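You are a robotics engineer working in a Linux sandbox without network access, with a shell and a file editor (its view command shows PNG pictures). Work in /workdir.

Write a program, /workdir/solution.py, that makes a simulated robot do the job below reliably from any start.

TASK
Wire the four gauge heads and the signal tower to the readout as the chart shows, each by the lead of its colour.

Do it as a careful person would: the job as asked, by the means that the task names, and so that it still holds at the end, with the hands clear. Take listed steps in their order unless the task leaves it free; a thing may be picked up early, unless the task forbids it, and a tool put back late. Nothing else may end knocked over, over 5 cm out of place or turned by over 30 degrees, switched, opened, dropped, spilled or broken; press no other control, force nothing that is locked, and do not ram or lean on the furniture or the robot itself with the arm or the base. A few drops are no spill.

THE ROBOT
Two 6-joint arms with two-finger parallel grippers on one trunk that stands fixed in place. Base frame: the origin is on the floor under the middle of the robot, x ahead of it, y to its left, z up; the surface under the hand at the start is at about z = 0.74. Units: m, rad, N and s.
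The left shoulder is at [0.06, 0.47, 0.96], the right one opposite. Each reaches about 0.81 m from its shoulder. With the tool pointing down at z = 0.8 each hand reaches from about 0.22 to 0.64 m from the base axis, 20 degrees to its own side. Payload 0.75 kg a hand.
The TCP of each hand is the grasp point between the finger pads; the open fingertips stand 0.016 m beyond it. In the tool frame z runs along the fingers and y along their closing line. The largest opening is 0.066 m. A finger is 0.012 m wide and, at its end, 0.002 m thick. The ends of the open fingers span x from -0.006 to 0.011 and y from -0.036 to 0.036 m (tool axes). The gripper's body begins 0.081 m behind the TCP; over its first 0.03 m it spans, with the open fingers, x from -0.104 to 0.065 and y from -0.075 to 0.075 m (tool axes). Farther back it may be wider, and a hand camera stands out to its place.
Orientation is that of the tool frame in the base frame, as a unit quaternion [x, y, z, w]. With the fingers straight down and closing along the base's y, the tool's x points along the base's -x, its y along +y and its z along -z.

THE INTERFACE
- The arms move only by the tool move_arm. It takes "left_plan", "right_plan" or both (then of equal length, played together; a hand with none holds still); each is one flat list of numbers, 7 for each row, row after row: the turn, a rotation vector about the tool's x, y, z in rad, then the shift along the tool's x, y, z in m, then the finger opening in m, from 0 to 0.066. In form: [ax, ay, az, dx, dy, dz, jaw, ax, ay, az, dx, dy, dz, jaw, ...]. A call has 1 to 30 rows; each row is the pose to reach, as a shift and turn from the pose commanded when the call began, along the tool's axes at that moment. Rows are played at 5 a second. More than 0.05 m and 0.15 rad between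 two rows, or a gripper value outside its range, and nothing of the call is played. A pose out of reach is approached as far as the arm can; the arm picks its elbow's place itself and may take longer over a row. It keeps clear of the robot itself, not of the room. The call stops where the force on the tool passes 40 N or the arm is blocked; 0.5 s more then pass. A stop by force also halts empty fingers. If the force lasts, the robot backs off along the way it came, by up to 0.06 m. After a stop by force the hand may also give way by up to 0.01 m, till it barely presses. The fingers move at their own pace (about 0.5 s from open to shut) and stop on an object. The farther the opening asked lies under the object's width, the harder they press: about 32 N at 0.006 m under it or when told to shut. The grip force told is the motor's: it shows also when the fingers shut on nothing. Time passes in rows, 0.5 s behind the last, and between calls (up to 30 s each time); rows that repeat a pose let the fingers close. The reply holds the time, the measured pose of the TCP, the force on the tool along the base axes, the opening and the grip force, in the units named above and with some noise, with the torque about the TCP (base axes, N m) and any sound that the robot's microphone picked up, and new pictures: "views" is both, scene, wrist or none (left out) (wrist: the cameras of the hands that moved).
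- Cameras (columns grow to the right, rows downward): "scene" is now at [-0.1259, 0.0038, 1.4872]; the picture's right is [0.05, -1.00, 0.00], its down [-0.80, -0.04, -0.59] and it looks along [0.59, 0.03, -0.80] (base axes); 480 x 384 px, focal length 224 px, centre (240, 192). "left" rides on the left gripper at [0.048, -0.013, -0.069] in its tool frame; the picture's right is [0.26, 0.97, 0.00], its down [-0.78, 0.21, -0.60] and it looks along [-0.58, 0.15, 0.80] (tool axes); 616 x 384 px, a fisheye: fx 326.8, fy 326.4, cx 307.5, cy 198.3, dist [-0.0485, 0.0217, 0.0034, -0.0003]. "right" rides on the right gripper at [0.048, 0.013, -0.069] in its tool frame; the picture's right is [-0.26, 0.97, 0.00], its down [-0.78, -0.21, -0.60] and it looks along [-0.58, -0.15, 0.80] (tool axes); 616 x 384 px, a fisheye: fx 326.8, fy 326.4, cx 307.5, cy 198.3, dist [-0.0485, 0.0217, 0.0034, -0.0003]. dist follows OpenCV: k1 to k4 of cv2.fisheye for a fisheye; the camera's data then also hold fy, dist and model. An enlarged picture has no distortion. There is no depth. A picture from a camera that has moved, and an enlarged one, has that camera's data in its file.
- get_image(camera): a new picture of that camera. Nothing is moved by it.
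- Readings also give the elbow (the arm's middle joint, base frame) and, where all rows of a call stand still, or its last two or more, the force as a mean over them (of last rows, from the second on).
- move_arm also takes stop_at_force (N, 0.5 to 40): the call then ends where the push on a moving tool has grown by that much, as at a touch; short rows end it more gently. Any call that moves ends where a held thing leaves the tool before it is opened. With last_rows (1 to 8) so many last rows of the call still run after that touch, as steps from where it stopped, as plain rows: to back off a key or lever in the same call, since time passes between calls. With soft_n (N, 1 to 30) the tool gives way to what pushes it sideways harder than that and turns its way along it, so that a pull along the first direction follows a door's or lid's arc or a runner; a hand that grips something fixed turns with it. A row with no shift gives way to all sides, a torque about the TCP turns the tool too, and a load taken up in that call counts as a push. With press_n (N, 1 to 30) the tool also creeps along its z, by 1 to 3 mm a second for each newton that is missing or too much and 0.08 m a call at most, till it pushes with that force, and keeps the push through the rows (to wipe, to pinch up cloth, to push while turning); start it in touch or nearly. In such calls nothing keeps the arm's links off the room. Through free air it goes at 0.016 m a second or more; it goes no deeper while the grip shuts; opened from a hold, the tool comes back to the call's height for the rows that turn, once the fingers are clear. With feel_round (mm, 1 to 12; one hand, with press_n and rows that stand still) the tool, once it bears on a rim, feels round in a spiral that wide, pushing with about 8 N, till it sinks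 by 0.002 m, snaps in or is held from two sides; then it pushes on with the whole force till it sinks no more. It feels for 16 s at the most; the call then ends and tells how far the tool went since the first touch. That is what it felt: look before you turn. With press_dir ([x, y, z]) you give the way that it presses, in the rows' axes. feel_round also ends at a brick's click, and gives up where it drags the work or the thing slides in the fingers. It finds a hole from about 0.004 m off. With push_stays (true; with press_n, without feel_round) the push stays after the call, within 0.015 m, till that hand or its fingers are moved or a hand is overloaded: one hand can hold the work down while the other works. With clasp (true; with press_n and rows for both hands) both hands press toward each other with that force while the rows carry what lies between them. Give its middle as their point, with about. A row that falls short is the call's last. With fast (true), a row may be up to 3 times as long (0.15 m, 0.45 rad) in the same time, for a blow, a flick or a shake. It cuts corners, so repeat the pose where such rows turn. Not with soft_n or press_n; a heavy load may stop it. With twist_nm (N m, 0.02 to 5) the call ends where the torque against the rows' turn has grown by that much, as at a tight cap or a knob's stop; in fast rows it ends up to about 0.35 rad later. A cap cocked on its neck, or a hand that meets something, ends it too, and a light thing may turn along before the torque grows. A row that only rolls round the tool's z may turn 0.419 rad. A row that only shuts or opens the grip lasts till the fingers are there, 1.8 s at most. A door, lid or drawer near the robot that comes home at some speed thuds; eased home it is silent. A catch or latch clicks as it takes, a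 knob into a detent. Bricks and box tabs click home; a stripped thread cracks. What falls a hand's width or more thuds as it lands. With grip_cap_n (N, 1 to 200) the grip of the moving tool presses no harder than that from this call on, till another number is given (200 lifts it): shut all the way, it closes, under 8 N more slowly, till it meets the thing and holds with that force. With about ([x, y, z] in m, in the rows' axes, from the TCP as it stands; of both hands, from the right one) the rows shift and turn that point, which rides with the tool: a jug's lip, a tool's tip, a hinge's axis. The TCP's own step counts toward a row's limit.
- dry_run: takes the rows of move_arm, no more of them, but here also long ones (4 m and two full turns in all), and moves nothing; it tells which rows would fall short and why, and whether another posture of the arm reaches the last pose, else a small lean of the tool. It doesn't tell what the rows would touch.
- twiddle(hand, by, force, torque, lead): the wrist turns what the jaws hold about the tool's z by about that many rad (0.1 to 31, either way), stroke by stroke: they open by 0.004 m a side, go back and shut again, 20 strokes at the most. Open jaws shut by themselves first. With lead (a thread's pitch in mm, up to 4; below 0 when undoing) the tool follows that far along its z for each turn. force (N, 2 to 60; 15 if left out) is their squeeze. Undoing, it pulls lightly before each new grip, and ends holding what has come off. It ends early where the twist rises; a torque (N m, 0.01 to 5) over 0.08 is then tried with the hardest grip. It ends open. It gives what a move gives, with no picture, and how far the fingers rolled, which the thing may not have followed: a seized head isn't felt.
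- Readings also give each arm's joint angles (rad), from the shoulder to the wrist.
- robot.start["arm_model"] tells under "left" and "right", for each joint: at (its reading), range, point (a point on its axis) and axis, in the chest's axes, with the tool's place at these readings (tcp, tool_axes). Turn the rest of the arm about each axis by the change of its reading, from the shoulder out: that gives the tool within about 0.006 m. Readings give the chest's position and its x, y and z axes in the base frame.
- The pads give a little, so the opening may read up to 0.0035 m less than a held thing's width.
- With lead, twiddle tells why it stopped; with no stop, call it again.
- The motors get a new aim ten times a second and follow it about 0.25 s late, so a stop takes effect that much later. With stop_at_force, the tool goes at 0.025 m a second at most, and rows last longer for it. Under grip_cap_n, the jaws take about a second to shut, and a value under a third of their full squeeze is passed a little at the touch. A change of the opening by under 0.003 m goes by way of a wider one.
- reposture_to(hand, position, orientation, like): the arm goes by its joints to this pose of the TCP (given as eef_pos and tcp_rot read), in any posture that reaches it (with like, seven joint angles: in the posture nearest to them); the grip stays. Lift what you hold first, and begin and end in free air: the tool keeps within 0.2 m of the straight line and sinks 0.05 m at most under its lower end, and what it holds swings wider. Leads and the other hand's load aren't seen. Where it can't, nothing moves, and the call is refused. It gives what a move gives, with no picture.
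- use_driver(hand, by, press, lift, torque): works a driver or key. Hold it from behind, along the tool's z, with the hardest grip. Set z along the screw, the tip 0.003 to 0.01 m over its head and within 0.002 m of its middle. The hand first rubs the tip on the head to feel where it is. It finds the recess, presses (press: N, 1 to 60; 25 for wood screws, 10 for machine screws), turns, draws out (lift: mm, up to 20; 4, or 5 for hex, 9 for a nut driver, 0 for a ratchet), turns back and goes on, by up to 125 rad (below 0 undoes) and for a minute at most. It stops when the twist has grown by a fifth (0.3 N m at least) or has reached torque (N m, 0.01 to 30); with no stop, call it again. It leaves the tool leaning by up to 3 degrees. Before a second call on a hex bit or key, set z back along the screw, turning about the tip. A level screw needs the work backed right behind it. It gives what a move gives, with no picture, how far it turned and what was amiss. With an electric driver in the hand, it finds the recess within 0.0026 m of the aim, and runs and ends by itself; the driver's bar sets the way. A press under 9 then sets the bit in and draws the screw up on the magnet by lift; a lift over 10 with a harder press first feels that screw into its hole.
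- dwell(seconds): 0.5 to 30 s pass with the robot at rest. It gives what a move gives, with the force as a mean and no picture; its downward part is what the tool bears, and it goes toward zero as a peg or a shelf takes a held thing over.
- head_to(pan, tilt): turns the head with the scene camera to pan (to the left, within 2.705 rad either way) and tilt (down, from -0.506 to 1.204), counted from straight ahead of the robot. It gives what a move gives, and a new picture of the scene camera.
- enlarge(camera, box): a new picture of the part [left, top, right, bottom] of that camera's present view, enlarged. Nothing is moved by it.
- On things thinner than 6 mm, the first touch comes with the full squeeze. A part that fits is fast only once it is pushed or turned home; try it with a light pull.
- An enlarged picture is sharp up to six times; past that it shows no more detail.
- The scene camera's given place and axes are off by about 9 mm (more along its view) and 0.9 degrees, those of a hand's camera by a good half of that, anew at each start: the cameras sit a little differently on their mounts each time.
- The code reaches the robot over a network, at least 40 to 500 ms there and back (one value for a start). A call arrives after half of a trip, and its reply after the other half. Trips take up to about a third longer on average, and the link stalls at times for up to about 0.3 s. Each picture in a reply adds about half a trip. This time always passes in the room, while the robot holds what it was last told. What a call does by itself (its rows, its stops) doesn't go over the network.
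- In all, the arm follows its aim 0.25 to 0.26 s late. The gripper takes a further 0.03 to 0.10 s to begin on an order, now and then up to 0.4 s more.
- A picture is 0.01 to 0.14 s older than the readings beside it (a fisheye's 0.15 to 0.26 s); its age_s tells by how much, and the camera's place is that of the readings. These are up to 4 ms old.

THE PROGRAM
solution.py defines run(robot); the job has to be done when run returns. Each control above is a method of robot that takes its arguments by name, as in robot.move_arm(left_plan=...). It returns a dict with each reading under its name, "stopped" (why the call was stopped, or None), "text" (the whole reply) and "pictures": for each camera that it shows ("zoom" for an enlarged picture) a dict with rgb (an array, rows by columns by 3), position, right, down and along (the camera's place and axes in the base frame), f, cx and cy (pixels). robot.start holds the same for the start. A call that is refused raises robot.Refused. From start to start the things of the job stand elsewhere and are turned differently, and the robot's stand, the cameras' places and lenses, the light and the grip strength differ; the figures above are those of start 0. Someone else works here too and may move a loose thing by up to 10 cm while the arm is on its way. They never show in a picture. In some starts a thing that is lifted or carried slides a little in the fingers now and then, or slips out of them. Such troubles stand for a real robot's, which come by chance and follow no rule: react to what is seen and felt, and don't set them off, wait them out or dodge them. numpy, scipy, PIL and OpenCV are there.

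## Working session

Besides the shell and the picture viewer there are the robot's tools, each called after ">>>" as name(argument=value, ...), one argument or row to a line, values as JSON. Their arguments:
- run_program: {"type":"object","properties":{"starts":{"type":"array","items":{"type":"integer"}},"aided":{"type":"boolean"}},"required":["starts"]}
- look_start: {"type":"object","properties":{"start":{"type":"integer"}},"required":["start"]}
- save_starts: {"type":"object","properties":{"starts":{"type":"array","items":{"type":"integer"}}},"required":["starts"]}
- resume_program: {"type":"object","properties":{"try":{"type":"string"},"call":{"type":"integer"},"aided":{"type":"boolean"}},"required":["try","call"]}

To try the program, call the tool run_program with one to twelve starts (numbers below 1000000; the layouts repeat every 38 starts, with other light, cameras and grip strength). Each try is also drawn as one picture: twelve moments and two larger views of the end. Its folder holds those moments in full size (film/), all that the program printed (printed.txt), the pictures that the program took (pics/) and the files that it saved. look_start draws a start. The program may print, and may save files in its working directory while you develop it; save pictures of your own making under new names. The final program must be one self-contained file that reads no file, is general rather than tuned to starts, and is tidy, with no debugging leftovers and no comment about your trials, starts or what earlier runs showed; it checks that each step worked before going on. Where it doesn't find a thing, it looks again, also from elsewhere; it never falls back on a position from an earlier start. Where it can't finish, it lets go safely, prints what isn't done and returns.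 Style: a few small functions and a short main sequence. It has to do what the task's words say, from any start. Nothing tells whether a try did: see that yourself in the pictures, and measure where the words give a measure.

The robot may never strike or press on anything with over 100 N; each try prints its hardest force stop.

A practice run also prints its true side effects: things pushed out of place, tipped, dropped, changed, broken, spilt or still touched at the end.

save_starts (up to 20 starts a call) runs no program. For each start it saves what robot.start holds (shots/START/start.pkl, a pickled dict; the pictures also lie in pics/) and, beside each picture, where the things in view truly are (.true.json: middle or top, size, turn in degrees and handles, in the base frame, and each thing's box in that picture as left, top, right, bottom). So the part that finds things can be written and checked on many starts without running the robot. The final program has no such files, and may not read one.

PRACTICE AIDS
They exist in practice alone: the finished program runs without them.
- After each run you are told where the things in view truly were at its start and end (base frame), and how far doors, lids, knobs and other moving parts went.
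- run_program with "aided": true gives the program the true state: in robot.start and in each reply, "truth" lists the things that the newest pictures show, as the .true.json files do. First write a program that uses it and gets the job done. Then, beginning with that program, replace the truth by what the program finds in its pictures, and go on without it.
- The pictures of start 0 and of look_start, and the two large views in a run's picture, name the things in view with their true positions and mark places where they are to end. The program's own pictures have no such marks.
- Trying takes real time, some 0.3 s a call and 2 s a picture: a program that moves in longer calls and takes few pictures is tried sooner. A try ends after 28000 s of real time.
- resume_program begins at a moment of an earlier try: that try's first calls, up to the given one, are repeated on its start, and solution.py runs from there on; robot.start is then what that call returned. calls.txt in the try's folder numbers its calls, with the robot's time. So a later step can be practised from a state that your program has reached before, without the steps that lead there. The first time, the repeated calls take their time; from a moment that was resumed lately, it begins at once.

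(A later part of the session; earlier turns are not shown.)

>>> run_program(
  starts=[858740,962842,250050,153605,474469,429054,380944,728951,169381,105544],
)

```text
start 858740: the program ran to its end; ended at 941 s after 697 calls; force stops 0; side effects: none; picture: runs/042_start858740/film.png
truly, at the start (base frame, m): blue lead middle [0.276, 0.064, 0.743]; blue plug middle [0.242, 0.196, 0.747], turned 178.0 degrees; blue plug middle [0.286, 0.2, 0.747], turned 9.0 degrees; yellow lead middle [0.43, 0.336, 0.743]; yellow plug middle [0.339, 0.234, 0.747], turned -27.0 degrees; yellow plug middle [0.376, 0.211, 0.747], turned 145.0 degrees; green lead middle [0.245, -0.301, 0.743]; green plug middle [0.259, -0.165, 0.747], turned 158.0 degrees; green plug middle [0.301, -0.177, 0.747], turned -7.0 degrees; red lead middle [0.355, -0.064, 0.745]; red plug middle [0.375, 0.069, 0.747], turned -11.0 degrees; red plug middle [0.411, 0.054, 0.748], turned 161.0 degrees; black lead middle [0.358, -0.314, 0.743]; black plug middle [0.376, -0.18, 0.747], turned 158.0 degrees; black plug middle [0.418, -0.192, 0.747], turned -11.0 degrees; gauge readout middle [0.524, 0.005, 0.8], turned -87.0 degrees
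truly, at the end (base frame, m): blue lead middle [0.421, 0.175, 0.763]; blue plug middle [0.584, 0.327, 0.77], turned -64.0 degrees; blue plug middle [0.421, 0.005, 0.77], turned 103.0 degrees; yellow lead middle [0.322, 0.154, 0.751]; yellow plug middle [0.416, 0.05, 0.77], turned -84.0 degrees; yellow plug middle [0.476, 0.224, 0.77], turned -86.0 degrees; green lead middle [0.338, -0.174, 0.753]; green plug middle [0.434, -0.087, 0.77], turned -83.0 degrees; green plug middle [0.481, -0.203, 0.77], turned -85.0 degrees; red lead middle [0.323, -0.178, 0.765]; red plug middle [0.429, -0.041, 0.77], turned -83.0 degrees; red plug middle [0.405, -0.313, 0.77], turned -87.0 degrees; black lead middle [0.361, -0.277, 0.759]; black plug middle [0.439, -0.133, 0.77], turned -80.0 degrees; flatness head middle [0.463, -0.307, 0.81], turned -83.0 degrees; signal tower middle [0.568, -0.384, 0.814], turned -86.0 degrees
Looking again: something holds the green plug back.
Looking again: another lead is caught on the green plug.
Looking again: another lead is caught on the green plug.
Looking again: the green plug did not find its socket.

start 962842: the program ran to its end; ended at 661 s after 445 calls; force stops 0; side effects: none; picture: runs/042_start962842/film.png
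truly, at the start (base frame, m): blue lead middle [0.277, -0.055, 0.743]; blue plug middle [0.235, 0.074, 0.747], turned -176.0 degrees; blue plug middle [0.278, 0.081, 0.747], turned 20.0 degrees; yellow lead middle [0.433, 0.314, 0.743]; yellow plug middle [0.354, 0.202, 0.747], turned -21.0 degrees; yellow plug middle [0.393, 0.183, 0.747], turned 151.0 degrees; green lead middle [0.303, -0.371, 0.743]; green plug middle [0.252, -0.245, 0.747], turned -172.0 degrees; green plug middle [0.295, -0.235, 0.747], turned 18.0 degrees; red lead middle [0.41, -0.102, 0.743]; red plug middle [0.338, 0.014, 0.747], turned -164.0 degrees; red plug middle [0.379, 0.031, 0.747], turned -165.0 degrees; black lead middle [0.429, -0.36, 0.743]; black plug middle [0.398, -0.228, 0.747], turned 179.0 degrees; black plug middle [0.442, -0.225, 0.747], turned 9.0 degrees; gauge readout middle [0.544, -0.027, 0.8], turned -73.0 degrees
truly, at the end (base frame, m): blue lead middle [0.408, 0.149, 0.77]; blue plug middle [0.461, -0.004, 0.77], turned -74.0 degrees; blue plug middle [0.511, 0.306, 0.771], turned 174.0 degrees; yellow lead middle [0.322, 0.1, 0.751]; yellow plug middle [0.447, 0.039, 0.77], turned -72.0 degrees; yellow plug middle [0.455, 0.174, 0.77], turned -17.0 degrees; green lead middle [0.37, -0.179, 0.756]; green plug middle [0.487, -0.093, 0.77], turned -74.0 degrees; green plug middle [0.51, -0.225, 0.77], turned -125.0 degrees; red lead middle [0.404, -0.22, 0.77]; red plug middle [0.474, -0.36, 0.77], turned -96.0 degrees; red plug middle [0.475, -0.048, 0.77], turned 112.0 degrees; black lead middle [0.445, -0.326, 0.754]; black plug middle [0.483, -0.447, 0.77], turned 90.0 degrees; black plug middle [0.502, -0.136, 0.77], turned 111.0 degrees; signal tower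 middle [0.54, -0.452, 0.814], turned -95.0 degrees

start 250050: the program ran to its end; ended at 648 s after 515 calls; force stops 0; side effects: none; picture: runs/042_start250050/film.png
truly, at the start (base frame, m): blue lead middle [0.344, 0.013, 0.743]; blue plug middle [0.288, 0.138, 0.747], turned 160.0 degrees; blue plug middle [0.331, 0.147, 0.747], turned 17.0 degrees; yellow lead middle [0.347, 0.36, 0.743]; yellow plug middle [0.379, 0.227, 0.747], turned 27.0 degrees; yellow plug middle [0.419, 0.244, 0.747], turned -160.0 degrees; green lead middle [0.356, -0.321, 0.743]; green plug middle [0.308, -0.194, 0.747], turned -173.0 degrees; green plug middle [0.351, -0.185, 0.747], turned 25.0 degrees; red lead middle [0.427, -0.024, 0.744]; red plug middle [0.428, 0.108, 0.747], turned 169.0 degrees; red plug middle [0.476, 0.107, 0.747], turned 165.0 degrees; black lead middle [0.44, -0.318, 0.743]; black plug middle [0.438, -0.182, 0.747], turned 151.0 degrees; black plug middle [0.481, -0.189, 0.747], turned -3.0 degrees; flatness head middle [0.532, -0.302, 0.81], turned -97.0 degrees
truly, at the end (base frame, m): blue lead middle [0.382, 0.179, 0.756]; blue plug middle [0.464, 0.353, 0.77], turned 107.0 degrees; blue plug middle [0.513, 0.051, 0.77], turned 107.0 degrees; yellow lead middle [0.386, 0.17, 0.754]; yellow plug middle [0.505, 0.096, 0.77], turned -79.0 degrees; yellow plug middle [0.511, 0.242, 0.77], turned 73.0 degrees; green lead middle [0.403, -0.132, 0.762]; green plug middle [0.531, -0.039, 0.77], turned -78.0 degrees; green plug middle [0.533, -0.182, 0.77], turned -112.0 degrees; red lead middle [0.42, -0.163, 0.762]; red plug middle [0.522, 0.006, 0.77], turned 103.0 degrees; red plug middle [0.474, -0.296, 0.771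], turned 91.0 degrees; black lead middle [0.479, -0.256, 0.756]; black plug middle [0.539, -0.084, 0.77], turned -80.0 degrees; thickness head middle [0.52, 0.368, 0.815], turned -75.0 degrees; flatness head middle [0.532, -0.302, 0.81], turned -97.0 degrees
Looking again: the red plug cannot be pushed in as it is held.

start 153605: the program ran to its end; ended at 582 s after 468 calls; force stops 0; side effects: none; picture: runs/042_start153605/film.png
truly, at the start (base frame, m): blue lead middle [0.34, 0.073, 0.743]; blue plug middle [0.333, 0.209, 0.747], turned 169.0 degrees; blue plug middle [0.377, 0.204, 0.747], turned 5.0 degrees; yellow lead middle [0.467, 0.463, 0.743]; yellow plug middle [0.439, 0.334, 0.747], turned -10.0 degrees; yellow plug middle [0.481, 0.325, 0.747], turned 166.0 degrees; green lead middle [0.376, -0.218, 0.743]; green plug middle [0.345, -0.085, 0.747], turned 179.0 degrees; green plug middle [0.389, -0.082, 0.747], turned 9.0 degrees; red lead middle [0.45, 0.003, 0.743]; red plug middle [0.441, 0.14, 0.747], turned 154.0 degrees; red plug middle [0.481, 0.122, 0.747], turned 119.0 degrees; black lead middle [0.501, -0.247, 0.743]; black plug middle [0.436, -0.127, 0.747], turned -167.0 degrees; black plug middle [0.477, -0.113, 0.747], turned 25.0 degrees; bore head middle [0.561, 0.333, 0.797], turned -87.0 degrees
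truly, at the end (base frame, m): blue lead middle [0.414, 0.287, 0.756]; blue plug middle [0.522, 0.445, 0.77], turned -75.0 degrees; blue plug middle [0.531, 0.153, 0.77], turned 90.0 degrees; yellow lead middle [0.391, 0.242, 0.752]; yellow plug middle [0.535, 0.198, 0.77], turned 84.0 degrees; yellow plug middle [0.504, 0.329, 0.77], turned -86.0 degrees; green lead middle [0.391, -0.005, 0.754]; green plug middle [0.525, 0.061, 0.77], turned 87.0 degrees; green plug middle [0.517, -0.086, 0.77], turned 114.0 degrees; red lead middle [0.471, -0.074, 0.755]; red plug middle [0.552, -0.205, 0.77], turned -93.0 degrees; red plug middle [0.528, 0.107, 0.77], turned 82.0 degrees; black lead middle [0.464, -0.137, 0.757]; black plug middle [0.521, 0.015, 0.77], turned 87.0 degrees; thickness head middle [0.575, 0.469, 0.815], turned -65.0 degrees; bore head middle [0.561, 0.333, 0.797], turned -87.0 degrees

start 474469: the program ran to its end; ended at 602 s after 423 calls; force stops 0; side effects: none; picture: runs/042_start474469/film.png
truly, at the start (base frame, m): blue lead middle [0.376, 0.026, 0.743]; blue plug middle [0.28, 0.122, 0.747], turned -149.0 degrees; blue plug middle [0.316, 0.148, 0.747], turned 46.0 degrees; yellow lead middle [0.475, 0.397, 0.743]; yellow plug middle [0.429, 0.268, 0.747], turned -6.0 degrees; yellow plug middle [0.472, 0.26, 0.747], turned 167.0 degrees; green lead middle [0.27, -0.335, 0.743]; green plug middle [0.313, -0.206, 0.747], turned -26.0 degrees; green plug middle [0.352, -0.227, 0.747], turned -26.0 degrees; red lead middle [0.479, 0.017, 0.743]; red plug middle [0.415, 0.137, 0.747], turned -168.0 degrees; red plug middle [0.457, 0.151, 0.747], turned -169.0 degrees; black lead middle [0.402, -0.241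, 0.743]; black plug middle [0.41, -0.105, 0.747], turned 161.0 degrees; black plug middle [0.453, -0.115, 0.747], turned -5.0 degrees; runout head middle [0.555, -0.128, 0.787], turned -89.0 degrees
truly, at the end (base frame, m): blue lead middle [0.472, 0.246, 0.763]; blue plug middle [0.531, 0.107, 0.77], turned -87.0 degrees; blue plug middle [0.584, 0.398, 0.77], turned -66.0 degrees; yellow lead middle [0.399, 0.207, 0.752]; yellow plug middle [0.528, 0.154, 0.77], turned -79.0 degrees; yellow plug middle [0.533, 0.269, 0.77], turned 92.0 degrees; green lead middle [0.416, -0.095, 0.755]; green plug middle [0.538, 0.015, 0.77], turned -86.0 degrees; green plug middle [0.497, -0.13, 0.77], turned -94.0 degrees; red lead middle [0.46, -0.096, 0.762]; red plug middle [0.535, 0.062, 0.77], turned -91.0 degrees; red plug middle [0.498, -0.252, 0.769], turned 87.0 degrees; black lead middle [0.472, -0.209, 0.759]; black plug middle [0.543, -0.03, 0.77], turned 96.0 degrees; signal tower middle [0.589, -0.364, 0.814], turned -104.0 degrees

start 429054: the program ran to its end; ended at 652 s after 473 calls; force stops 0; side effects: none; picture: runs/042_start429054/film.png
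truly, at the start (base frame, m): blue lead middle [0.376, -0.038, 0.743]; blue plug middle [0.313, 0.082, 0.747], turned -170.0 degrees; blue plug middle [0.355, 0.096, 0.747], turned 42.0 degrees; yellow lead middle [0.489, 0.405, 0.743]; yellow plug middle [0.421, 0.287, 0.747], turned -16.0 degrees; yellow plug middle [0.462, 0.272, 0.747], turned 157.0 degrees; green lead middle [0.361, -0.27, 0.744]; green plug middle [0.272, -0.167, 0.747], turned 32.0 degrees; green plug middle [0.308, -0.145, 0.747], turned 29.0 degrees; red lead middle [0.464, 0.077, 0.743]; red plug middle [0.375, 0.181, 0.747], turned -155.0 degrees; red plug middle [0.413, 0.203, 0.747], turned -156.0 degrees; black lead middle [0.401, -0.232, 0.743]; black plug middle [0.406, -0.095, 0.747], turned 168.0 degrees; black plug middle [0.448, -0.105, 0.747], turned 153.0 degrees; runout head middle [0.573, -0.135, 0.787], turned -84.0 degrees
truly, at the end (base frame, m): blue lead middle [0.493, 0.277, 0.765]; blue plug middle [0.642, 0.394, 0.77], turned -129.0 degrees; blue plug middle [0.529, 0.107, 0.77], turned -83.0 degrees; yellow lead middle [0.383, 0.2, 0.752]; yellow plug middle [0.521, 0.152, 0.77], turned -79.0 degrees; yellow plug middle [0.503, 0.293, 0.77], turned 97.0 degrees; green lead middle [0.428, -0.101, 0.755]; green plug middle [0.543, 0.015, 0.77], turned 101.0 degrees; green plug middle [0.516, -0.141, 0.77], turned -103.0 degrees; red lead middle [0.473, -0.103, 0.763]; red plug middle [0.536, 0.061, 0.77], turned -60.0 degrees; red plug middle [0.524, -0.259, 0.77], turned 89.0 degrees; black lead middle [0.476, -0.218, 0.757]; black plug middle [0.527, -0.351, 0.77], turned -92.0 degrees; black plug middle [0.552, -0.03, 0.77], turned -78.0 degrees; signal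 tower middle [0.585, -0.349, 0.814], turned -88.0 degrees
Looking again: the black plug cannot be pushed in as it is held.

start 380944: the program ran to its end; ended at 1962 s after 1539 calls; force stops 12, the hardest at 51 N; side effects: none; picture: runs/042_start380944/film.png
truly, at the start (base frame, m): blue lead middle [0.313, -0.054, 0.743]; blue plug middle [0.288, 0.08, 0.747], turned 177.0 degrees; blue plug middle [0.332, 0.081, 0.747], turned 12.0 degrees; yellow lead middle [0.426, 0.387, 0.743]; yellow plug middle [0.368, 0.263, 0.747], turned -11.0 degrees; yellow plug middle [0.41, 0.251, 0.747], turned 161.0 degrees; green lead middle [0.263, -0.337, 0.742]; green plug middle [0.313, -0.21, 0.747], turned -31.0 degrees; green plug middle [0.35, -0.233, 0.747], turned -31.0 degrees; red lead middle [0.404, 0.043, 0.743]; red plug middle [0.447, 0.172, 0.747], turned 146.0 degrees; red plug middle [0.486, 0.152, 0.747], turned 145.0 degrees; black lead middle [0.393, -0.283, 0.743]; black plug middle [0.384, -0.144, 0.747], turned 159.0 degrees; black plug middle [0.425, -0.159, 0.747], turned -16.0 degrees; runout head middle [0.514, -0.136, 0.787], turned -105.0 degrees
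truly, at the end (base frame, m): blue lead middle [0.464, 0.259, 0.758]; blue plug middle [0.615, 0.405, 0.77], turned -32.0 degrees; blue plug middle [0.524, 0.108, 0.77], turned 95.0 degrees; yellow lead middle [0.384, 0.21, 0.751]; yellow plug middle [0.523, 0.154, 0.77], turned -94.0 degrees; yellow plug middle [0.508, 0.259, 0.77], turned -78.0 degrees; green lead middle [0.404, -0.029, 0.756]; green plug middle [0.458, -0.119, 0.77], turned -105.0 degrees; green plug middle [0.525, 0.016, 0.77], turned -80.0 degrees; red lead middle [0.377, -0.018, 0.754]; red plug middle [0.372, -0.115, 0.748], turned -106.0 degrees; red plug middle [0.524, 0.061, 0.77], turned 86.0 degrees; black lead middle [0.42, -0.141, 0.76]; black plug middle [0.525, -0.03, 0.77], turned -98.0 degrees; black plug middle [0.509, -0.206, 0.77], turned 6.0 degrees; signal tower middle [0.516, -0.265, 0.814], turned -174.0 degrees
ight hand): the force on the tool passed its limit at 40 N (the readings are from after the stop); the commanded pose is now the measured one).
Looking again: the right arm fell short (stopped in row 20 (right hand): the force on the tool passed its limit at 45 N (the readings are from after the stop); the commanded pose is now the measured one).
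Looking again: the right arm fell short (stopped in row 20 (right hand): the force on the tool passed its limit at 40 N (the readings are from after the stop); the commanded pose is now the measured one).
Looking again: the right arm fell short (stopped in row 17 (right hand): the force on the tool passed its limit at 40 N (the readings are from after the stop); the commanded pose is now the measured one).
Looking again: the right hand did not arrive.
Looking again: the right hand did not arrive.
Looking again: the right arm fell short (stopped in row 13 (right hand): the force on the tool passed its limit at 40 N (the readings are from after the stop); the commanded pose is now the measured one).
Looking again: the right arm fell short (stopped in row 13 (right hand): the force on the tool passed its limit at 42 N (the readings are from after the stop); the commanded pose is now the measured one).
Looking again: the red plug does not lie as it seemed to.
Looking again: the fingers did not get the red cable alone.
Looking again: the right arm fell short (stopped in row 10 (right hand): the force on the tool passed its limit at 42 N (the readings are from after the stop); the commanded pose is now the measured one).
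Looking again: the right hand did not arrive.
Looking again: the right hand did not arrive.
Looking again: the right arm fell short (stopped in row 13 (right hand): the force on the tool passed its limit at 42 N (the readings are from after the stop); the commanded pose is now the measured one).
Looking again: the right arm fell short (stopped in row 11 (right hand): the force on the tool passed its limit at 40 N (the readings are from after the stop); the commanded pose is now the measured one).
Looking again: the fingers did not get the red cable alone.
Looking again: the right hand did not arrive.
Looking again: the right arm fell short (stopped in row 11 (right hand): the force on the tool passed its limit at 40 N (the readings are from after the stop); the commanded pose is now the measured one).
Looking again: the right hand did not arrive.
Not done: the red lead is plugged in at 1 of its 2 ends.

start 728951: the program ran to its end; ended at 1149 s after 850 calls; force stops 0; side effects: none; picture: runs/042_start728951/film.png
truly, at the start (base frame, m): blue lead middle [0.384, -0.103, 0.743]; blue plug middle [0.301, 0.005, 0.747], turned -159.0 degrees; blue plug middle [0.34, 0.026, 0.747], turned 49.0 degrees; yellow lead middle [0.361, 0.387, 0.743]; yellow plug middle [0.397, 0.255, 0.747], turned 29.0 degrees; yellow plug middle [0.436, 0.273, 0.747], turned -159.0 degrees; green lead middle [0.358, -0.385, 0.743]; green plug middle [0.3, -0.261, 0.747], turned -169.0 degrees; green plug middle [0.342, -0.249, 0.747], turned 19.0 degrees; red lead middle [0.481, -0.007, 0.743]; red plug middle [0.439, 0.115, 0.747], turned -163.0 degrees; red plug middle [0.48, 0.13, 0.747], turned -166.0 degrees; black lead middle [0.32, -0.287, 0.747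]; black plug middle [0.318, -0.155, 0.747], turned 169.0 degrees; black plug middle [0.362, -0.159, 0.747], turned -4.0 degrees; gauge readout middle [0.581, 0.021, 0.8], turned -89.0 degrees
truly, at the end (base frame, m): blue lead middle [0.366, 0.202, 0.756]; blue plug middle [0.435, 0.37, 0.77], turned 98.0 degrees; blue plug middle [0.507, 0.065, 0.77], turned 93.0 degrees; yellow lead middle [0.365, 0.158, 0.752]; yellow plug middle [0.506, 0.111, 0.77], turned -89.0 degrees; yellow plug middle [0.487, 0.225, 0.77], turned 83.0 degrees; green lead middle [0.407, -0.108, 0.756]; green plug middle [0.475, -0.183, 0.769], turned -90.0 degrees; green plug middle [0.509, -0.027, 0.77], turned -87.0 degrees; red lead middle [0.437, -0.139, 0.764]; red plug middle [0.508, 0.019, 0.77], turned 91.0 degrees; red plug middle [0.497, -0.299, 0.77], turned -87.0 degrees; black lead middle [0.406, -0.205, 0.756]; black plug middle [0.474, -0.391, 0.77], turned -96.0 degrees; black plug middle [0.51, -0.073, 0.77], turned -81.0 degrees; thickness head middle [0.494, 0.372, 0.815], turned -88.0 degrees
Looking again: the fingers do not hold the black plug.
Looking again: the black plug does not lie as it seemed to.
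Looking again: the fingers did not get the black cable alone.
Looking again: the black plug cannot be pushed in as it is held.
Looking again: the blue plug cannot be pushed in as it is held.
Looking again: the black plug did not click.

start 169381: the program ran to its end; ended at 701 s after 588 calls; force stops 0; side effects: none; picture: runs/042_start169381/film.png
truly, at the start (base frame, m): blue lead middle [0.33, 0.028, 0.743]; blue plug middle [0.281, 0.155, 0.747], turned -177.0 degrees; blue plug middle [0.324, 0.164, 0.747], turned 37.0 degrees; yellow lead middle [0.374, 0.355, 0.743]; yellow plug middle [0.367, 0.219, 0.747], turned 11.0 degrees; yellow plug middle [0.41, 0.224, 0.747], turned -177.0 degrees; green lead middle [0.291, -0.335, 0.743]; green plug middle [0.263, -0.201, 0.747], turned 177.0 degrees; green plug middle [0.307, -0.2, 0.747], turned 8.0 degrees; red lead middle [0.416, -0.055, 0.761]; red plug middle [0.436, 0.062, 0.747], turned -33.0 degrees; red plug middle [0.474, 0.036, 0.747], turned 146.0 degrees; black lead middle [0.428, -0.169, 0.744]; black plug middle [0.42, -0.034, 0.748], turned -158.0 degrees; black plug middle [0.463, -0.038, 0.747], turned 4.0 degrees; bore head middle [0.508, 0.234, 0.797], turned -83.0 degrees
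truly, at the end (base frame, m): blue lead middle [0.429, 0.237, 0.763]; blue plug middle [0.538, 0.385, 0.771], turned -116.0 degrees; blue plug middle [0.524, 0.066, 0.77], turned 132.0 degrees; yellow lead middle [0.363, 0.153, 0.752]; yellow plug middle [0.529, 0.112, 0.77], turned -94.0 degrees; yellow plug middle [0.451, 0.226, 0.77], turned 91.0 degrees; green lead middle [0.414, -0.158, 0.76]; green plug middle [0.514, -0.026, 0.77], turned -95.0 degrees; green plug middle [0.513, -0.197, 0.77], turned 98.0 degrees; red lead middle [0.436, -0.142, 0.768]; red plug middle [0.494, -0.299, 0.77], turned 90.0 degrees; red plug middle [0.519, 0.02, 0.77], turned 85.0 degrees; black lead middle [0.489, -0.252, 0.752]; black plug middle [0.51, -0.071, 0.77], turned 90.0 degrees; flatness head middle [0.552, -0.299, 0.81], turned -89.0 degrees; thickness head middle [0.593, 0.367, 0.815], turned -108.0 degrees
Looking again: the fingers did not get the black cable alone.
Looking again: another lead is caught on the black plug.
Looking again: something holds the blue cable back.

start 105544: the program ran to its end; ended at 807 s after 599 calls; force stops 0; side effects: none; picture: runs/042_start105544/film.png
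truly, at the start (base frame, m): blue lead middle [0.335, 0.05, 0.744]; blue plug middle [0.311, 0.184, 0.747], turned 5.0 degrees; blue plug middle [0.357, 0.184, 0.747], turned -180.0 degrees; yellow lead middle [0.504, 0.42, 0.743]; yellow plug middle [0.451, 0.294, 0.747], turned -9.0 degrees; yellow plug middle [0.493, 0.284, 0.747], turned 163.0 degrees; green lead middle [0.26, -0.373, 0.743]; green plug middle [0.288, -0.24, 0.747], turned -21.0 degrees; green plug middle [0.329, -0.256, 0.747], turned -21.0 degrees; red lead middle [0.325, -0.019, 0.745]; red plug middle [0.387, 0.104, 0.747], turned 146.0 degrees; red plug middle [0.424, 0.071, 0.748], turned 154.0 degrees; black lead middle [0.437, -0.288, 0.743]; black plug middle [0.414, -0.154, 0.747], turned 175.0 degrees; black plug middle [0.458, -0.154, 0.747], turned 6.0 degrees; runout head middle [0.557, -0.184, 0.787], turned -93.0 degrees
truly, at the end (base frame, m): blue lead middle [0.47, 0.167, 0.773]; blue plug middle [0.592, 0.344, 0.77], turned -88.0 degrees; blue plug middle [0.497, 0.065, 0.77], turned -95.0 degrees; yellow lead middle [0.413, 0.118, 0.755]; yellow plug middle [0.498, 0.11, 0.77], turned 90.0 degrees; yellow plug middle [0.556, 0.208, 0.77], turned 98.0 degrees; green lead middle [0.368, -0.109, 0.753]; green plug middle [0.496, -0.027, 0.77], turned -88.0 degrees; green plug middle [0.499, -0.181, 0.77], turned -96.0 degrees; red lead middle [0.424, -0.113, 0.769]; red plug middle [0.515, -0.299, 0.77], turned 90.0 degrees; red plug middle [0.496, 0.019, 0.77], turned -105.0 degrees; black lead middle [0.525, -0.253, 0.778]; black plug middle [0.494, -0.074, 0.77], turned 43.0 degrees; flatness head middle [0.573, -0.302, 0.81], turned -93.0 degrees
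Looking again: the socket for the black plug is not where it was.
Looking again: the fingers did not get the black cable alone.
Looking again: the red plug did not click.
```

View /workdir/runs/042_start380944/film.png

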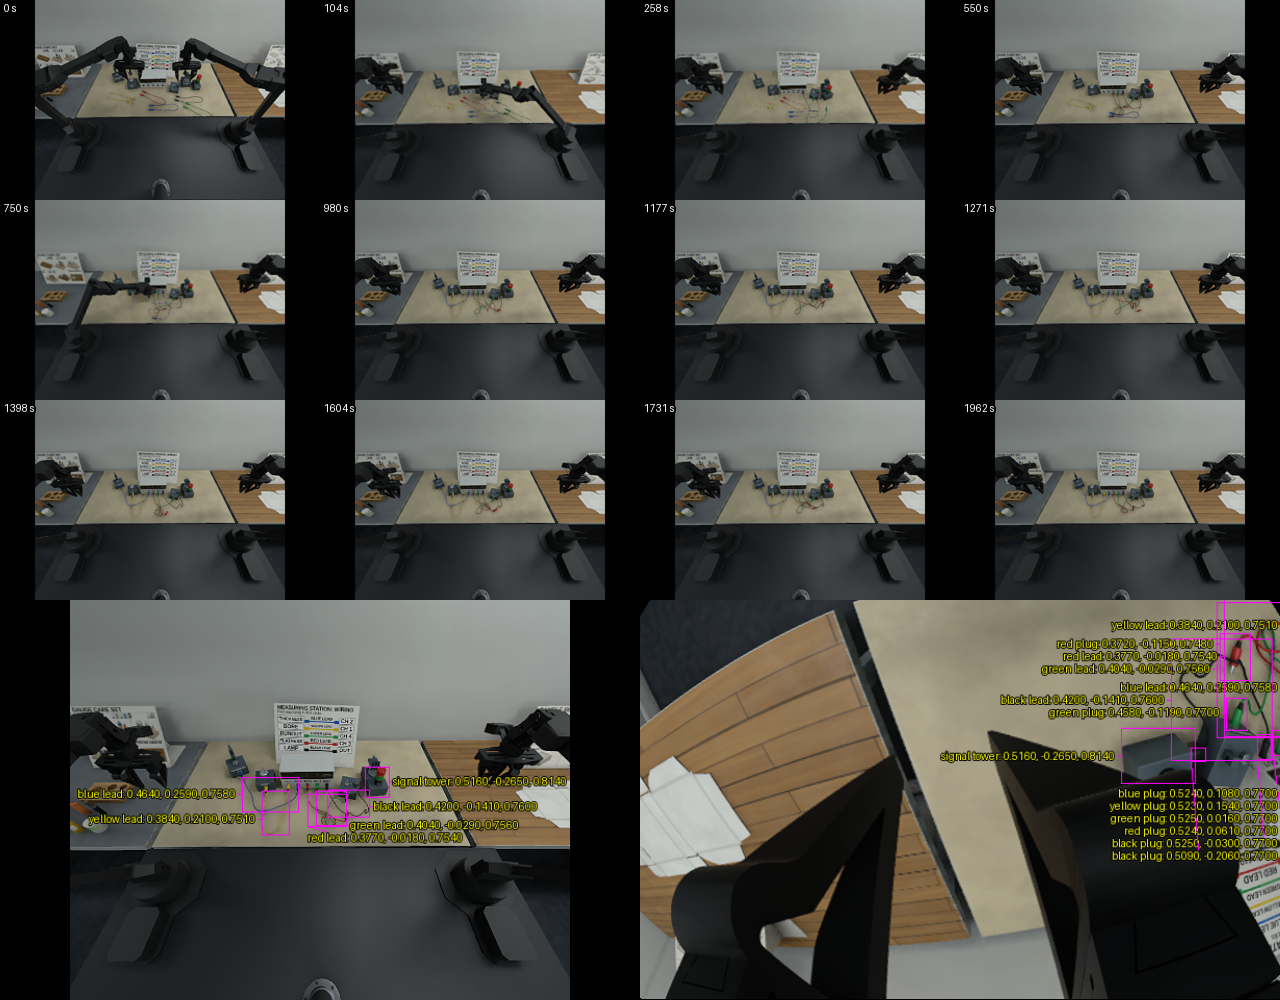

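```bash
cd /workdir; cp solution.py tmp/solution_042.py; cp -r src tmp/src_042; cut -c1-140 runs/042_start380944/printed.txt; ls runs/042_start380944 runs/042_start380944/film; ls runs/042_start380944/pics | wc -l; head -5 runs/042_start380944/calls.txt | cut -c1-250; grep -n "passed its limit" runs/042_start380944/calls.txt | cut -c1-200
```

```text
Looking again: the right arm fell short (stopped in row 16 (right hand): the force on the tool passed its limit at 51 N (the readings are fr
Looking again: the right arm fell short (stopped in row 19 (right hand): the force on the tool passed its limit at 40 N (the readings are fr
Looking again: the right arm fell short (stopped in row 19 (right hand): the force on the tool passed its limit at 40 N (the readings are fr
Looking again: the right arm fell short (stopped in row 20 (right hand): the force on the tool passed its limit at 45 N (the readings are fr
Looking again: the right arm fell short (stopped in row 20 (right hand): the force on the tool passed its limit at 40 N (the readings are fr
Looking again: the right arm fell short (stopped in row 17 (right hand): the force on the tool passed its limit at 40 N (the readings are fr
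Looking again: the right hand did not arrive.
Looking again: the right hand did not arrive.
Looking again: the right arm fell short (stopped in row 13 (right hand): the force on the tool passed its limit at 40 N (the readings are fr
Looking again: the right arm fell short (stopped in row 13 (right hand): the force on the tool passed its limit at 42 N (the readings are fr
Looking again: the red plug does not lie as it seemed to.
Looking again: the fingers did not get the red cable alone.
Looking again: the right arm fell short (stopped in row 10 (right hand): the force on the tool passed its limit at 42 N (the readings are fr
Looking again: the right hand did not arrive.
Looking again: the right hand did not arrive.
Looking again: the right arm fell short (stopped in row 13 (right hand): the force on the tool passed its limit at 42 N (the readings are fr
Looking again: the right arm fell short (stopped in row 11 (right hand): the force on the tool passed its limit at 40 N (the readings are fr
Looking again: the fingers did not get the red cable alone.
Looking again: the right hand did not arrive.
Looking again: the right arm fell short (stopped in row 11 (right hand): the force on the tool passed its limit at 40 N (the readings are fr
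Looking again: the right hand did not arrive.
Not done: the red lead is plugged in at 1 of its 2 ends.
runs/042_start380944:
calls.txt
film
film.png
pics
printed.txt
solution.py

runs/042_start380944/film:
00_0s.png
01_104s.png
02_258s.png
03_550s.png
04_750s.png
05_980s.png
06_1177s.png
07_1271s.png
08_1398s.png
09_1604s.png
10_1731s.png
11_1962s.png
1350
1 1.1 s head_to
2 3.6 s move_arm
3 6.3 s move_arm
4 6.4 s get_image
5 6.6 s enlarge
```

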